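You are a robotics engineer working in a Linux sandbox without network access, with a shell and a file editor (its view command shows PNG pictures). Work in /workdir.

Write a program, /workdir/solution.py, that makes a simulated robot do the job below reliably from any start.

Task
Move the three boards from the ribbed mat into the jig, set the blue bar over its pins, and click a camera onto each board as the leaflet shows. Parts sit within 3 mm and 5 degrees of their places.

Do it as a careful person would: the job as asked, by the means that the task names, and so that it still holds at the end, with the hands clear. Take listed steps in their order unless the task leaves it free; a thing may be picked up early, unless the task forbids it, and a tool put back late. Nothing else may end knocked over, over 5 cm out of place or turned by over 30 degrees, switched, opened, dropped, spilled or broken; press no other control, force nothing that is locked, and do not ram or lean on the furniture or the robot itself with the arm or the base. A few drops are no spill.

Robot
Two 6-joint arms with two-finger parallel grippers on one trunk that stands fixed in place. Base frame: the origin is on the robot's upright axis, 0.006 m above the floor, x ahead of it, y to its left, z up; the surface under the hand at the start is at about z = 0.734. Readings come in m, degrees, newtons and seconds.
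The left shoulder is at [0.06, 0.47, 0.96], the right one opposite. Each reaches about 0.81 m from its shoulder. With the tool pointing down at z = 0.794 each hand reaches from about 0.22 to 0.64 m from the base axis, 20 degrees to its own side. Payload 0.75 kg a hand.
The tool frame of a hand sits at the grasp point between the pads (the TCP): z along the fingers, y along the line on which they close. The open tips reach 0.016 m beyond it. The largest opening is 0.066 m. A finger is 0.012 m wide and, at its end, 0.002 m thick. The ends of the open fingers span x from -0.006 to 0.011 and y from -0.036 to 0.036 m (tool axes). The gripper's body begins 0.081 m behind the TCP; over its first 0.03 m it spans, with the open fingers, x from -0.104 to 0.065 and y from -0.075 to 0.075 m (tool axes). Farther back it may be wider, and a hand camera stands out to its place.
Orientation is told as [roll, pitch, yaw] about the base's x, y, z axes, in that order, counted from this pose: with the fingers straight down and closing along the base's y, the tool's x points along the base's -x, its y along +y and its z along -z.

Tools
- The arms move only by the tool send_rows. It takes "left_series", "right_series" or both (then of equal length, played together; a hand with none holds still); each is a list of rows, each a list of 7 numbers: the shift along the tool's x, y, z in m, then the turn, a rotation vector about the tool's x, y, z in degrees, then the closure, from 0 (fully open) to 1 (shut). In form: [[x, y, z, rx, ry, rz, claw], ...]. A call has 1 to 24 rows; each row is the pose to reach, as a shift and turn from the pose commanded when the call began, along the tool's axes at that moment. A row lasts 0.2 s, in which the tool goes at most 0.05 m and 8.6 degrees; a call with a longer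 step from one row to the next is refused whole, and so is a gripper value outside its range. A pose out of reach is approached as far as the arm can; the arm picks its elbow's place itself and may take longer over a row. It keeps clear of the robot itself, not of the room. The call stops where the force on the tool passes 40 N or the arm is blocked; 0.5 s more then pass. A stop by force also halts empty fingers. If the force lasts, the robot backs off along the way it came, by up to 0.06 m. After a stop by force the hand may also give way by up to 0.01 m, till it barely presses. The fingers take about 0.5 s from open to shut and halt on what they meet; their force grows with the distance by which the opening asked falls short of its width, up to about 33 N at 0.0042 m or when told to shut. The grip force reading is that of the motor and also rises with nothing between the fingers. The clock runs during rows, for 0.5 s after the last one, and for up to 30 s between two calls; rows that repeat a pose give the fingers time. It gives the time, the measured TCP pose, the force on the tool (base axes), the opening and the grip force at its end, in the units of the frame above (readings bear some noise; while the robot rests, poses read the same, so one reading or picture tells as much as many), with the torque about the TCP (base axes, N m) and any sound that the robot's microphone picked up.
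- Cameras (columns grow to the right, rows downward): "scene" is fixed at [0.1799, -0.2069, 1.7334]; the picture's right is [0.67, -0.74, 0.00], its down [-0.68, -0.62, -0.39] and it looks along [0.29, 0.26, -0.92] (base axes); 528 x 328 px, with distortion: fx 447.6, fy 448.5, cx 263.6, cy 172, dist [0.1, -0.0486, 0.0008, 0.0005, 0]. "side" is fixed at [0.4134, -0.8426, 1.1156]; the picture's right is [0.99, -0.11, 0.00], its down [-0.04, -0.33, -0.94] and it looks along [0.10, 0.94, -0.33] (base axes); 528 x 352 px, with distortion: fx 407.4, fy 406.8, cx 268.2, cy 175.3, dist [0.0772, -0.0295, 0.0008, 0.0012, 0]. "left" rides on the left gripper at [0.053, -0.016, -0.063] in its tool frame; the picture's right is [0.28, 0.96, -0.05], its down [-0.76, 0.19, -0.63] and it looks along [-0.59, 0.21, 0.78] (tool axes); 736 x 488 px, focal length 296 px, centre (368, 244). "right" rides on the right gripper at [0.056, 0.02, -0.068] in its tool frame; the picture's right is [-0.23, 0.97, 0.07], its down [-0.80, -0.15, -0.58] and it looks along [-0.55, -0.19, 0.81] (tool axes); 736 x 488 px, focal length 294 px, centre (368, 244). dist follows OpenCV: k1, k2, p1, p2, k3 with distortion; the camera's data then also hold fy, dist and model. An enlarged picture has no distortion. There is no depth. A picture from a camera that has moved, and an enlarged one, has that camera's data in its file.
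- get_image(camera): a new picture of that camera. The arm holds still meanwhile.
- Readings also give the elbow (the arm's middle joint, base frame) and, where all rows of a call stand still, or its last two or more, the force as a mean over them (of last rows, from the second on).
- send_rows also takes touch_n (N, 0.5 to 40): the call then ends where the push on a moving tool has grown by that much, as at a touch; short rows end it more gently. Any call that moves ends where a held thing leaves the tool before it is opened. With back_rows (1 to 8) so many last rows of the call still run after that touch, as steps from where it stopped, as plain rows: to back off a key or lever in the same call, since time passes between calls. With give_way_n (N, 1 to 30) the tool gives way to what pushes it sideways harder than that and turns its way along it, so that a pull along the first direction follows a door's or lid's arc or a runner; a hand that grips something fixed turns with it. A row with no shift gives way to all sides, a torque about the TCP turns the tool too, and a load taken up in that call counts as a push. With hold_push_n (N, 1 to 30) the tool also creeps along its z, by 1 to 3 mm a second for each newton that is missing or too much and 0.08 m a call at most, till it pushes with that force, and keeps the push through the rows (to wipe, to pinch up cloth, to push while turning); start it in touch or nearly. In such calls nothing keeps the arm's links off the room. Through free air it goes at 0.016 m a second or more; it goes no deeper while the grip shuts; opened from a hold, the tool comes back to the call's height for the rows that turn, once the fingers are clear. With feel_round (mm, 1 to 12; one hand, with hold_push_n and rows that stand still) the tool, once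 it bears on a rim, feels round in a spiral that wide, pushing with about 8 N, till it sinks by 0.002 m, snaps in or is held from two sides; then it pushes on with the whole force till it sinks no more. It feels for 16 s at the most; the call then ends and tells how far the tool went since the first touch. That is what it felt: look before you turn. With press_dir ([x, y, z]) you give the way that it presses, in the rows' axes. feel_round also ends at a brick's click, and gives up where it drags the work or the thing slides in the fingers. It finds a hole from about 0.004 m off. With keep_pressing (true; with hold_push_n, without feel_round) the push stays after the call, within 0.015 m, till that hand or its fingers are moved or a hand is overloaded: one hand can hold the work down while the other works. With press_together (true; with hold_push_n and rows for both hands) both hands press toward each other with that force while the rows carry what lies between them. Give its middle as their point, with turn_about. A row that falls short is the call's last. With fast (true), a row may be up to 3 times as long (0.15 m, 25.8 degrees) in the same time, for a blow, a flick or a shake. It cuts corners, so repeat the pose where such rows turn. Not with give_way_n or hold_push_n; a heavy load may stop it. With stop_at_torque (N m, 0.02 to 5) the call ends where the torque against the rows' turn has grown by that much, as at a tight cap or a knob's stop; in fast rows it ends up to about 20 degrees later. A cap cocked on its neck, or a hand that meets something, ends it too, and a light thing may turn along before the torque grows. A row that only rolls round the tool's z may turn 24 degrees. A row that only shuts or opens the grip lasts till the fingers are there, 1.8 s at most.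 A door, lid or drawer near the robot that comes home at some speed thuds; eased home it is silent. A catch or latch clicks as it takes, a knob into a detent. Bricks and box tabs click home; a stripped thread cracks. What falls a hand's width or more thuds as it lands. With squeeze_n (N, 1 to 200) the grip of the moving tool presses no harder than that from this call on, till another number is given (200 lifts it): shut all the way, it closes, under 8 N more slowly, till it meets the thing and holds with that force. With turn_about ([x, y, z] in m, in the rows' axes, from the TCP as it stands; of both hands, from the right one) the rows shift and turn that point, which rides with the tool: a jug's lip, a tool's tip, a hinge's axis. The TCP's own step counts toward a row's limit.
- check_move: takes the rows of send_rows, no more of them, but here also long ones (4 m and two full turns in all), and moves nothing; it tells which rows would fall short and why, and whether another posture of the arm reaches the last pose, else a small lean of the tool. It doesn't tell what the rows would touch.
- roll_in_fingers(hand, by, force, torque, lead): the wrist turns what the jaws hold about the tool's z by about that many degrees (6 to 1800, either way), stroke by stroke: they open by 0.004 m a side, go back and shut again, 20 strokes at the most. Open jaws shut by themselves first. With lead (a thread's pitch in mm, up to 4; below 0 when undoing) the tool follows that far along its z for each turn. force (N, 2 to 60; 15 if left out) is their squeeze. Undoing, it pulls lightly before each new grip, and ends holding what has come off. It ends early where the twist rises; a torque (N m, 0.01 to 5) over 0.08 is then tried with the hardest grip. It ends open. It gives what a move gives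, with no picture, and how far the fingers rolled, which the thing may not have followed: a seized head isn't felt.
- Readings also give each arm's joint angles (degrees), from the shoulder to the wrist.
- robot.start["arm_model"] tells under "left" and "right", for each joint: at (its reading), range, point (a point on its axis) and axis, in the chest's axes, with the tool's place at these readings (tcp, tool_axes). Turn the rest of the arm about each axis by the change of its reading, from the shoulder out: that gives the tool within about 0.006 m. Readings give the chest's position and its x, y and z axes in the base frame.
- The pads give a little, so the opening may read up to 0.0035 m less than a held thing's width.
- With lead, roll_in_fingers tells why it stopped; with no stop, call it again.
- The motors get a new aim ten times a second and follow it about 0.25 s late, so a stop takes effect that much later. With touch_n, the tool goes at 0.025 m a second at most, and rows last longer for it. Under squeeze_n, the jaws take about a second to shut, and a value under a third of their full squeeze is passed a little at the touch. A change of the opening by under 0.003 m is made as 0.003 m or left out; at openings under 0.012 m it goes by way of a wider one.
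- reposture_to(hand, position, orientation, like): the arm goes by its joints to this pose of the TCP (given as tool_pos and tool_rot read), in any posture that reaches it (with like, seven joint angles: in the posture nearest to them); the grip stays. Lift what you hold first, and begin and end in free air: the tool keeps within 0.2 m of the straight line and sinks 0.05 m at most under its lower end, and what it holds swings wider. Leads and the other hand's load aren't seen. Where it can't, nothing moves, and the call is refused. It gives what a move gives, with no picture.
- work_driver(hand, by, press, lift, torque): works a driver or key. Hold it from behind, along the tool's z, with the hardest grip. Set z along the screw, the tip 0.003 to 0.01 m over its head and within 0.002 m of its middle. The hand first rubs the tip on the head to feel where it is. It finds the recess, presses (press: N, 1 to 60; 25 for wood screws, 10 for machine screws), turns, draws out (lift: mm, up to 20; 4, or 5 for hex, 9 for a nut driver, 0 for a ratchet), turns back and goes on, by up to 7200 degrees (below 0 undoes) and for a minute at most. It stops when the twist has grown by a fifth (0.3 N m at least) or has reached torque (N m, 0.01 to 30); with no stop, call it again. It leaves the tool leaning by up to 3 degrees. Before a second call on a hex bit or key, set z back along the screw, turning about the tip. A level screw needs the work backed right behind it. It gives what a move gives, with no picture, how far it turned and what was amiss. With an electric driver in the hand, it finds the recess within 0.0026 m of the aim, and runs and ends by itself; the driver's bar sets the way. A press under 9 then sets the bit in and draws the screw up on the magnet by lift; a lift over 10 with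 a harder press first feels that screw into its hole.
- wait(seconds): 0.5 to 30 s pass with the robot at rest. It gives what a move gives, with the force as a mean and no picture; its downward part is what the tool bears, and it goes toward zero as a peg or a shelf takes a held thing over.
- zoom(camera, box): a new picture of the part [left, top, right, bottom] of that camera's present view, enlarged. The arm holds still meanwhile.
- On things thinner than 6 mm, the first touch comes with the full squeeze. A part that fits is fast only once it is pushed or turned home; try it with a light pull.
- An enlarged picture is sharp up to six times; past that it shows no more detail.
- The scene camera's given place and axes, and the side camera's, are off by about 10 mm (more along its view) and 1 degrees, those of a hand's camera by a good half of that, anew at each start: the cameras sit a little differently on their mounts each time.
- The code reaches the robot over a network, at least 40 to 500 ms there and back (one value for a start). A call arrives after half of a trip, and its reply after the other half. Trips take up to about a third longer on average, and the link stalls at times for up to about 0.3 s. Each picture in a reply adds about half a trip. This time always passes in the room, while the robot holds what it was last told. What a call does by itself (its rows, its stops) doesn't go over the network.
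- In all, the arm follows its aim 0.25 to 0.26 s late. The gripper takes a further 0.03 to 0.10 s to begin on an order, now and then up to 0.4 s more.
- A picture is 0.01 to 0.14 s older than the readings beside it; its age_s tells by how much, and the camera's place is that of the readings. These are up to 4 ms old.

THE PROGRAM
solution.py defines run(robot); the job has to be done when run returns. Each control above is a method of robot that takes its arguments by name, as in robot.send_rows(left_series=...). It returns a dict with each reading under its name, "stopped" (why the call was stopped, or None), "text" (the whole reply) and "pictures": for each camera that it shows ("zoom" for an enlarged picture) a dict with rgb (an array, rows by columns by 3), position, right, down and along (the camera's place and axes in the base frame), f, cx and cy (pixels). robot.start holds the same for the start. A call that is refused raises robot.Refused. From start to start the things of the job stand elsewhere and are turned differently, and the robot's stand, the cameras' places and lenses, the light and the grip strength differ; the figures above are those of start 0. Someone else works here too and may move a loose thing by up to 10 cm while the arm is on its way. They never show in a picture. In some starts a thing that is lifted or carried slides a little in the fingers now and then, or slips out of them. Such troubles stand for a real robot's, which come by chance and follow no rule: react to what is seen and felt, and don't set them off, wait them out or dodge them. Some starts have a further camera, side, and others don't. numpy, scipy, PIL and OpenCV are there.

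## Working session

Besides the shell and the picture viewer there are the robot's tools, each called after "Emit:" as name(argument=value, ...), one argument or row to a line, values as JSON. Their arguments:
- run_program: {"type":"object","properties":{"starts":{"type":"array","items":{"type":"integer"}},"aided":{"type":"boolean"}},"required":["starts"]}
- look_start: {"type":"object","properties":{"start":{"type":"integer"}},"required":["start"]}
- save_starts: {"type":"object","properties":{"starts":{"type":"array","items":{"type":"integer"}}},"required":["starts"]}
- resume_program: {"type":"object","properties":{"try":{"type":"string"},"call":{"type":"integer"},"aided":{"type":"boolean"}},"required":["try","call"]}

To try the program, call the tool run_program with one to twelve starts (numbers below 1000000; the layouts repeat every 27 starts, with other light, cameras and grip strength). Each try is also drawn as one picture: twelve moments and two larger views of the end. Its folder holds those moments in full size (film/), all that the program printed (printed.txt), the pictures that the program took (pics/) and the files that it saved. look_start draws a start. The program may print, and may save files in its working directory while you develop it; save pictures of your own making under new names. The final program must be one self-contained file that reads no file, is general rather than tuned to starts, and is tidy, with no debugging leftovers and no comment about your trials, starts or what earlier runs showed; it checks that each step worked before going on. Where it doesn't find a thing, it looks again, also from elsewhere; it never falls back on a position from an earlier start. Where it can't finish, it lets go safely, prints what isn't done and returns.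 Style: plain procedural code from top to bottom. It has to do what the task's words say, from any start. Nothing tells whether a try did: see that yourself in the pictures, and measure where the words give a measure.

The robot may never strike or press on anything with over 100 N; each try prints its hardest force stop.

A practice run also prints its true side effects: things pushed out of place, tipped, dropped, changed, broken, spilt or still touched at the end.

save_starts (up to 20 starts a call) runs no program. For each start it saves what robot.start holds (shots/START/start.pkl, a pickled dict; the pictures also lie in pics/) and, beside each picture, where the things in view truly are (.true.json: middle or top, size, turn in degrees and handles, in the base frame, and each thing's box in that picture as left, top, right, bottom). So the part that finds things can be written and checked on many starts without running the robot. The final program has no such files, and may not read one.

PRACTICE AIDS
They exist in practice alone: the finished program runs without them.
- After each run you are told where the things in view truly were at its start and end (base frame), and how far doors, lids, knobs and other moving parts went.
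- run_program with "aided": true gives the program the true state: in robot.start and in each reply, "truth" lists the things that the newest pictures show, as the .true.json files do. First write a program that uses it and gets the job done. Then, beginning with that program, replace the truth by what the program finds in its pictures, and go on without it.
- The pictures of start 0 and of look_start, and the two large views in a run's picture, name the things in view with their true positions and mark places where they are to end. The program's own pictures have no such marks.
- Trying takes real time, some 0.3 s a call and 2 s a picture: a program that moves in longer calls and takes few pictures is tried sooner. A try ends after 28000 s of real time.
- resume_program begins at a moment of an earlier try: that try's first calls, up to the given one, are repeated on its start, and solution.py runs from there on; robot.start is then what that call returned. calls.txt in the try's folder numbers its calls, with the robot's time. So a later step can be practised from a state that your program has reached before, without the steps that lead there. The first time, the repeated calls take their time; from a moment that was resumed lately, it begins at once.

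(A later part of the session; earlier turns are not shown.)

```bash
cd /workdir && wc vis.py mot.py job.py dev.py && ls
```

```text
  342  2424 17660 vis.py
  234  1376 10436 mot.py
  773  4729 37738 job.py
  135  1008  8400 dev.py
 1484  9537 74234 total
__pycache__
ba.py
ba_board.py
barcases.pkl
board1.pkl
board2.pkl
boardC.pkl
boardC2.pkl
board_ref.png
brief.sh
build.py
dbg.py
dev.py
dry.py
e1.py
e2.py
e3.py
ed.py
feas.py
feas2.py
feas3.py
fit_board.py
fit_fing.py
fit_jig.py
fit_mod.py
grips.py
jig0.pkl
jig1.pkl
jigs.pkl
job.py
job_031.py
job_032.py
job_035.py
job_039.py
job_051.py
job_058.py
job_old.py
keep
kp.sh
lg.sh
lib.py
mod1.pkl
mont.py
mot.py
mv.py
nud.npy
nud.py
ov.py
pf2.py
pfit.py
pics
places.pkl
redo.py
reg.py
runs
shots
sm.py
solution.py
start0
stats.py
surveys.pkl
sv.py
t.py
t1.py
t2.py
tilt.py
tilt2.py
tilt3.py
v
vis.py
vis_052.py
vis_058.py
x.py
x0.py
x_press.py
x_work.py
```

```bash
cd /workdir && cat vis.py
```

```text
from itertools import product

import cv2
import numpy as np
from numpy.linalg import inv, norm
from scipy.spatial.transform import Rotation

# ---------------------------------------------------------------- poses (mm, degrees)


def pose(position=(0, 0, 0), turn=(0, 0, 0)):
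    """4x4 pose from a position and a rotation vector."""
    T = np.eye(4)
    T[:3, :3] = Rotation.from_rotvec(turn, degrees=True).as_matrix()
    T[:3, 3] = position
    return T


def from_axes(axes, position):
    return pose(1000 * np.array(position), Rotation.from_matrix(np.transpose(axes)).as_rotvec(degrees=True))


def raised(place, height):
    return pose((0, 0, height)) @ place


def turn_of(T):
    return Rotation.from_matrix(T[:3, :3]).as_rotvec(degrees=True)


def yaw_of(T):
    return np.degrees(np.arctan2(T[1, 0], T[0, 0]))


def apply(T, points):
    return np.asarray(points, float) @ T[:3, :3].T + T[:3, 3]


# ---------------------------------------------------------------- shapes of the things
# A shape is a list of edge samples: point, direction, height of the foot below it, tint.
# The tint is the change of colour met when crossing the edge from its right to its left.

TINTS = np.array([[.4, .4, .4], [-.4, -.4, -.4], [.5, .5, -1], [1, 0, -1], [-1, 0, 1], [0, -1, 1], [0, -.2, 1], [.4, -.9, 1]],
                 np.float32)
LIGHT, DARK, YELLOW, ORANGE, STEEL, BLUE, SKY, ROYAL = range(8)


def line(start, end, tint, step, foot=None):
    start, end = np.array(start, float), np.array(end, float)
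    count = max(1, int(norm(end - start) / step))
    points = start + (end - start) * np.arange(1, count + 1)[:, None] / (count + 1)
    feet = points[:, 2] if foot is None else np.full(count, foot)
    return np.c_[points, np.tile((end - start) / norm(end - start), (count, 1)), feet, np.full(count, tint)]


def patch(x0, x1, y0, y1, z, tint, step, foot=None, sides=(0, 1, 2, 3)):
    corners = [(x0, y0, z), (x1, y0, z), (x1, y1, z), (x0, y1, z), (x0, y0, z)]
    return np.vstack([line(corners[i], corners[i + 1], tint, step, foot) for i in sides])


def disc(x, y, z, radius, tint, count, foot=None):
    c, s = np.cos(np.arange(count) * 2 * np.pi / count), np.sin(np.arange(count) * 2 * np.pi / count)
    one = np.ones(count)
    return np.c_[x + radius * c, y + radius * s, z * one, -s, c, 0 * one, (z if foot is None else foot) * one, tint * one]


def print_frame(x0, x1, y0, y1, step, sides=(0, 1, 2, 3)):
    w = 0.24
    return np.vstack([patch(x0 - w, x1 + w, y0 - w, y1 + w, 0, LIGHT, step, sides=sides),
                      patch(x0 + w, x1 - w, y0 + w, y1 - w, 0, DARK, step, sides=sides)])


def moved(shape, place):
    points = apply(place, shape[:, :3])
    return np.c_[points, shape[:, 3:6] @ place[:3, :3].T, shape[:, 6] + points[:, 2] - shape[:, 2], shape[:, 7]]


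def chamfered(face, crest, back):
    return (face, 0), (face, 16.2), (crest, 20.5), (back, 20.5), (back, 0)


def outline(corners, eye, tint, step):
    """The edges that bound a convex body as seen from eye."""
    shadow = (corners - eye)[:, :2] / (eye[2] - corners[:, 2:])
    ring = corners[cv2.convexHull(np.float32(shadow), returnPoints=False)[:, 0]]
    return np.vstack([line(a, b, tint, step) for a, b in zip(ring, np.roll(ring, -1, axis=0))])


def bar_face(half):
    return np.vstack([patch(-148, 148, -half, half, 0, ROYAL, 3, sides=(0, 2)), patch(-151.8, 151.8, -half, half, 0, ROYAL, 1, sides=(1, 3))])


def fingers_shape(width):
    edges = []
    for side in (1, -1):
        corners = np.array([(12, 12.6, -9), (7.04, 1.66, 16), (7.04, .06, 16), (-2.94, .06, 16), (-17.06, 3.9, -24)])
        corners = ((corners + (0, width / 2, 0)) * (1, side, 1))[::side]
        edges += [line(a, b, DARK, 0.8) for a, b in zip(corners, corners[1:])]
    return np.vstack(edges)


BOARD_ROUGH = np.vstack([
    patch(-60.8, -28.8, -30.1, 30.7, .5, LIGHT, 3), disc(46.5, 16.5, 4.5, 12.1, YELLOW, 24, foot=.6),
    disc(46.5, 16.5, 4.75, 9.85, STEEL, 20), patch(45, 53.5, -20.1, -11.9, 3.6, LIGHT, 3)])
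BOARD_FINE = np.vstack(
    [disc(-33.1 - 7.6 * i, y, .67, 1, DARK, 8) for i in range(4) for y in (22, 7.8, -6.8, -21)]
    + [disc(-22.5, y, 0, 1.69, LIGHT, 12) for y in np.arange(-17, 19, 5)]
    + [disc(x, y, 0, 2.65, LIGHT, 16) for x, y in ((57.5, -23.1), (5.5, 27), (2.5, -26.5), (-25, 25.5), (-25.5, -24))]
    + [print_frame(-18, 26, -17, 24, 2), print_frame(28.38, 34.19, -13.84, -1.19, 1)])
MODULE_EDGES = np.vstack([
    disc(0, 0, 4.44, 3.27, DARK, 36, foot=4), disc(0, 0, 4.44, 1.33, BLUE, 12),
    patch(-15.86, -14.91, -7.4, 2.37, .79, LIGHT, .45), patch(-13.3, -5, -3.02, 3.02, .26, ORANGE, .6, sides=(0, 2)),
    line((-7.53, 2.3, .37), (-7.53, -2.3, .37), BLUE, .6), line((-13.5, -2.8, .79), (-13.5, 2.8, .79), STEEL, .6, foot=.26)])
SLOTS = (92, 0, -92)
JIG_EDGES = np.vstack(
    [patch(-105.7, 105.7, -155.7, 155.7, 0, ORANGE, 6, foot=-7.6)]
    + [patch(-87.6, 98, y - 21.8, y + 21.8, 9.7, STEEL, 6, foot=0, sides=(0, 1, 2)) for y in SLOTS])
JIG_POSTS = [np.array(corners) * (1, side, 1) + (0, slot, 0) for slot in SLOTS for side in (1, -1) for corners in (
    *([(x, y, z) for x in ends for y, z in chamfered(30.9, 33.5, 36.6)] for ends in ((-67.8, -58.7), (2.1, 14.2))),
    [(x, y, z) for x, z in chamfered(24.7, 27.6, 29.8) for y in (27.9, 35)],
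    [(x, y, z) for x, z in chamfered(-91.2, -94.3, -97.3) for y in (16, 25.1)])]
BAR_EDGES = np.vstack([bar_face(7.7), disc(-142, 0, 0, 4.72, DARK, 28), disc(142, 0, 0, 4.72, DARK, 28)])
BAR_SIDE_EDGES = np.vstack([bar_face(5.7)] + [patch(x - 15, x + 15, -10.8, -6, -2, DARK, 1, foot=-14, sides=(0, 1, 3)) for x in SLOTS])
BAR_BACK_EDGES = np.vstack([BAR_EDGES] + [patch(x - 15, x + 15, -6, 6, 5, DARK, 1, foot=0) for x in SLOTS])
REST_EDGES = patch(-48, 48, -52, 52, 0, LIGHT, 4)

# ---------------------------------------------------------------- finding shapes in pictures

NARROWING = np.array([3, 2, 1.4, 1, 1])


def make_view(picture, correction=np.eye(4)):
    return {"pose": from_axes([picture["right"], picture["down"], picture["along"]], picture["position"]) @ correction,
            "f": picture["f"], "centre": np.array([picture["cx"], picture["cy"]]) - 0.5,
            "rgb": cv2.GaussianBlur(picture["rgb"].astype(np.float32), (0, 0), 0.7),
            "open": np.ones(picture["rgb"].shape[:2], np.uint8)}


def pixels(view, local):
    """Pixels of points given in the camera's axes."""
    return local[..., :2] / np.maximum(local[..., 2:], 1) * view["f"] + view["centre"]


def sample(image, at):
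    at = at.astype(np.float32)
    return cv2.remap(image, at[..., 0], at[..., 1], cv2.INTER_LINEAR)


def count_shown(view, place, edges):
    return sample(view["open"], pixels(view, apply(inv(view["pose"]) @ place, edges[None, :, :3]))).sum()


def silhouette(shape, eye):
    """Edge points as seen from eye: a side that faces it shows its foot."""
    points = shape[:, :3].copy()
    facing = np.cross(eye - points, shape[:, 3:6])[:, 2] > 0
    points[facing, 2] = shape[facing, 6]
    return points


def in_linear_light(strips):
    """Undoes the camera's gamma, by which blur makes the bright, narrow bar look wider and thus nearer."""
    level = strips.mean((1, 2), keepdims=True) + 10
    return level / 2.2 * (strips / level) ** 2.2


def match_edges(view, shape, place, reach):
    """Looks across each edge of the shape for the step in colour that belongs to it."""
    to_camera = inv(view["pose"]) @ place
    points = silhouette(shape, inv(to_camera)[:3, 3])
    local = apply(to_camera, points)
    at = pixels(view, local)
    shown = (sample(view["open"], at[None])[0] > 0) & (local[:, 2] > 10)
    points, local, at, shape = points[shown], local[shown], at[shown], shape[shown]
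    if not shown.any():
        return points, at, at, np.zeros(0, bool)
    along = pixels(view, local + 0.1 * shape[:, 3:6] @ to_camera[:3, :3].T) - at
    along /= norm(along, axis=1, keepdims=True)
    across = np.c_[along[:, 1], -along[:, 0]]
    span = int(np.clip(reach * view["f"] / np.median(local[:, 2]), 2, 40)) + 2
    steps = np.arange(-span, span + 1)
    strip = sum(sample(view["rgb"], at[:, None] + steps[:, None] * across[:, None] + k * along[:, None]) for k in (-1, 0, 1)) / 3
    if np.mean(shape[:, 7] == ROYAL) > 0.25:
        strip = in_linear_light(strip)
    rise = np.einsum("nsc,nc->ns", strip[:, 2:] - strip[:, :-2], TINTS[shape[:, 7].astype(int)])
    before, here, after = rise[:, :-2], rise[:, 1:-1], rise[:, 2:]
    merit = np.sqrt(here * ((here >= before) & (here > after) & (here > 7))) * np.exp(-(steps[2:-2] / span) ** 2)
    best = np.arange(len(at)), merit.argmax(1)
    offset = steps[2:-2][best[1]] + (before - after)[best] / np.minimum(2 * (before - 2 * here + after)[best], -1e-6)
    return points, at + offset[:, None] * across, across, merit[best] > 0


def fit(sights, guess, reaches, leeway=(15, 15, 15, 3, 3, 10), place=None, least=0):
    """Pose at which the shapes lie on their edges in the views, and the share found of those in sight, or of the least expected."""
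    place = guess if place is None else place
    stiffness = 1 / np.square(leeway)
    for reach in reaches:
        matches = [match_edges(view, shape, place, reach) for view, shape in sights]
        for _ in range(3):
            drift = inv(guess) @ place
            normal, pull, hits = np.diag(stiffness), stiffness * np.r_[drift[:3, 3], turn_of(drift)], []
            for (view, _), (points, edge, across, found) in zip(sights, matches):
                to_camera = inv(view["pose"]) @ place
                local = apply(to_camera, points)
                scale = view["f"] / local[:, 2]
                error = ((pixels(view, local) - edge) * across).sum(1)
                slope = scale[:, None] * np.c_[across, -(across * local[:, :2]).sum(1) / local[:, 2]] @ to_camera[:3, :3]
                slope = np.c_[slope, np.radians(np.cross(points, slope))]
                spread = np.maximum(0.6, reach * scale / 2.5)
                weight = found / (1 + (error / spread) ** 2) ** 2 / (2 * spread) ** 2
                normal += slope.T @ (slope * weight[:, None])
                pull += slope.T @ (weight * error)
                hits += list(found & (abs(error) < np.maximum(1, reach * scale / 2)))
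            change = -np.linalg.solve(normal, pull)
            place = place @ pose(change[:3], change[3:])
    return place, np.sum(hits) / max(len(hits), least, 60)


def best_of(results):
    return max(results, key=lambda result: result[1])


def top_view(view, frame, half, grain):
    """The picture laid on the plane z = 0 of frame: rows run along y, columns along x."""
    xs, ys = (np.arange(-n, n + 1) * grain for n in np.ceil(np.divide(half, grain)))
    local = apply(inv(view["pose"]) @ frame, np.stack(np.broadcast_arrays(xs, ys[:, None], 0), -1))
    at = pixels(view, local)
    blur = 0.4 * grain * view["f"] / norm(view["pose"][:3, 3] - frame[:3, 3])
    shown = cv2.erode(sample(view["open"], at) * (local[..., 2] > 10), np.ones((5, 5)))
    return sample(cv2.GaussianBlur(view["rgb"], (0, 0), blur), at), shown


def scan(view, shape, guess, reach, twist, grain, count=1):
    """The likeliest poses of the shape in its plane, within reach and twist of the guess."""
    eye = apply(inv(guess), view["pose"][:3, 3])
    rim = int(norm(shape[:, :3], axis=1).max() * 1.2 / grain) + 2
    turns = np.linspace(-twist, twist, 2 * int(twist * rim / 150) + 3)
    image, shown = top_view(view, guess, np.ones(2) * reach + rim * grain, grain)
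    image = cv2.GaussianBlur(image, (0, 0), 1)
    angles = np.arange(16) * np.pi / 8
    answer = {}
    for tint in np.unique(shape[:, 7]):
        down, right = np.gradient(image @ TINTS[int(tint)])
        gain = shown / (np.hypot(down, right) + 1 + image.mean(2) / 25)
        answer[tint] = [((right * np.cos(a) + down * np.sin(a)) * gain).astype(np.float32) for a in angles]
    size = np.subtract(shown.shape, 2 * rim)
    best, best_turn = np.full(size, -1e9, np.float32), np.zeros(size)
    for turn in turns:
        turned = pose(turn=(0, 0, turn))
        points = silhouette(shape, apply(inv(turned), eye))
        points = apply(turned, [points, points + shape[:, 3:6]])
        points, onward = eye + (points - eye) * eye[2] / (eye[2] - points[..., 2:])
        cells = np.clip(np.round(points[:, :2] / grain).astype(int) + rim, 0, 2 * rim)
        facing = np.round(np.arctan2((onward - points)[:, 0], (points - onward)[:, 1]) * 8 / np.pi).astype(int) % 16
        score = np.zeros(size, np.float32)
        for (x, y), way, tint in zip(cells, facing, shape[:, 7]):
            score += answer[tint][way][y:y + size[0], x:x + size[1]]
        best_turn[score > best] = turn
        best = np.maximum(best, score)
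    best -= np.float32(0.06 * best.max() * norm(np.indices(size).T / size - 0.5, axis=2).T)
    places = []
    for _ in range(count):
        y, x = np.unravel_index(best.argmax(), size)
        places.append(guess @ pose(((x - size[1] // 2) * grain, (y - size[0] // 2) * grain, 0), (0, 0, best_turn[y, x])))
        cv2.circle(best, (int(x), int(y)), rim // 2, -1e9, -1)
    return places


def yellow(rgb):
    red, green, blue = np.moveaxis(rgb, -1, 0)
    return (blue < 0.58 * green) & (red > 0.9 * green) & (red < 1.24 * green)


def tumbled_boards(view, bench):
    """Poses for boards that lie askew: any yellow ring may hold a coin cell, with the white keypad in some direction from it."""
    turns = Rotation.from_euler("xyz", list(product(range(-50, 51, 10), range(-48, 25, 6), range(0, 360, 3))), degrees=True)
    square, coin = patch(-1, 1, -1, 1, 0, LIGHT, .3)[:, :3], np.array([46.5, 16.5, 3])
    rims = [(square * (16 + out, 30 + out, 1) - (44.8, 0, 0) - coin) @ turns.inv().as_matrix() for out in (-3, 3)]
    rings, places = cv2.dilate(np.uint8(yellow(view["rgb"])), np.ones((5, 5))), []
    for ring in cv2.findContours(rings, cv2.RETR_EXTERNAL, cv2.CHAIN_APPROX_NONE)[0]:
        (middle, radius), fits = cv2.minEnclosingCircle(ring), []
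        for blur in (1.5, 2.5, 3.5, 4.5):
            centre = apply(view["pose"], np.r_[middle - view["centre"], view["f"]] * 12.2 / max(radius - blur, 1))
            if -20 < centre[2] - bench < 140:
                inside, outside = (sample(view["rgb"].min(2), pixels(view, apply(inv(view["pose"]), centre + rim))) for rim in rims)
                for turn in turns[np.argsort((outside - inside).clip(-60).sum(1))[:4]].as_rotvec(degrees=True):
                    fits.append(fit([(view, BOARD_ROUGH)], pose(centre, turn) @ pose(-coin), (6, 4.5, 3, 2, 1.5)))
        places += [place for place, _ in sorted(fits, key=lambda result: result[1])[-2:]]
    return places


def shape_from(eye, edges, kind):
    """The edges, with the outlines of the kind's posts, as far as none of its covers hides them from eye."""
    shape = np.vstack([edges] + [outline(post, eye, SKY, 3) for post in kind.get("posts", ())])
    for frame, box in kind.get("covers", ()):
        start, ends = apply(inv(frame), eye), apply(inv(frame), silhouette(shape, eye))
        crossings = (np.reshape(box, (3, 2)).T[:, None] - start) / (ends - start)
        entering, leaving = crossings.min(0).max(1), crossings.max(0).min(1)
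        shape = shape[(entering > leaving) | (leaving > 0.999)]
    return shape


def jog(view, kind, place, share):
    """A poor fit may rest on part of the edges only, so it is tried anew, turned and moved about those."""
    eye = apply(inv(place), view["pose"][:3, 3])
    stages = [(shape_from(eye, edges, kind), grain) for edges, grain in kind["stages"]]
    least = count_shown(view, place, stages[-1][0])
    while 0.1 < share < 0.65:
        points, _, _, found = match_edges(view, stages[-1][0], place, 2 * stages[-1][1])
        pivot, results = points[found].sum(0) / max(found.sum(), 1), []
        for sign, (shift, *turn) in product((1, -1), np.diag([0.05, 2 * kind["sway"], 4, 4])):
            trial = start = place @ pose(pivot + sign * shift * (eye - pivot), sign * np.array(turn)) @ pose(-pivot)
            for shape, grain in stages:
                trial, merit = fit([(view, shape)], start, grain * NARROWING, (15, 15, 10, kind["sway"], 3, 5), trial, least)
            results.append((trial, merit))
        if best_of(results)[1] < share + 0.025:
            break
        place, share = best_of(results)
    return place, share


def home_in(view, kind, guesses, reach, twist):
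    """Scans and fits ever finer shapes round one guess after another; gives the best pose and its share of edges found."""
    along, across = np.ones(2) * reach
    stages = [stage for stage in kind["stages"][:-1] if along > 2.5 * stage[1]] + kind["stages"][-1:]
    leeway = (along, across, min(along / 3, 10), kind["sway"], 2, twist)
    results, merits = [], []
    for guess in guesses:
        place, near = guess, (reach, twist)
        for stage, (edges, grain) in enumerate(stages):
            shape = shape_from(apply(inv(place), view["pose"][:3, 3]), edges, kind)
            place = scan(view, shape, place, *near, grain)[0]
            prior = prior if stage else place
            least = count_shown(view, guesses[0], shape) if along <= 5 else 0
            place, share = fit([(view, shape)], prior, grain * NARROWING, leeway, place, least)
            near = (2 * grain, 2)
        results.append(jog(view, kind, place, share))
        strays = [norm((inv(start) @ results[-1][0])[:3, 3] / (along, across, along)) for start in (guess, guesses[0])]
        merits.append(results[-1][1] - 0.02 * strays[0] - 0.02 * min(strays[1], 3))
        if max(merits) > 0.83 - 0.05 * min(len(results), 3):
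            break
    return results[np.argmax(merits)]
```

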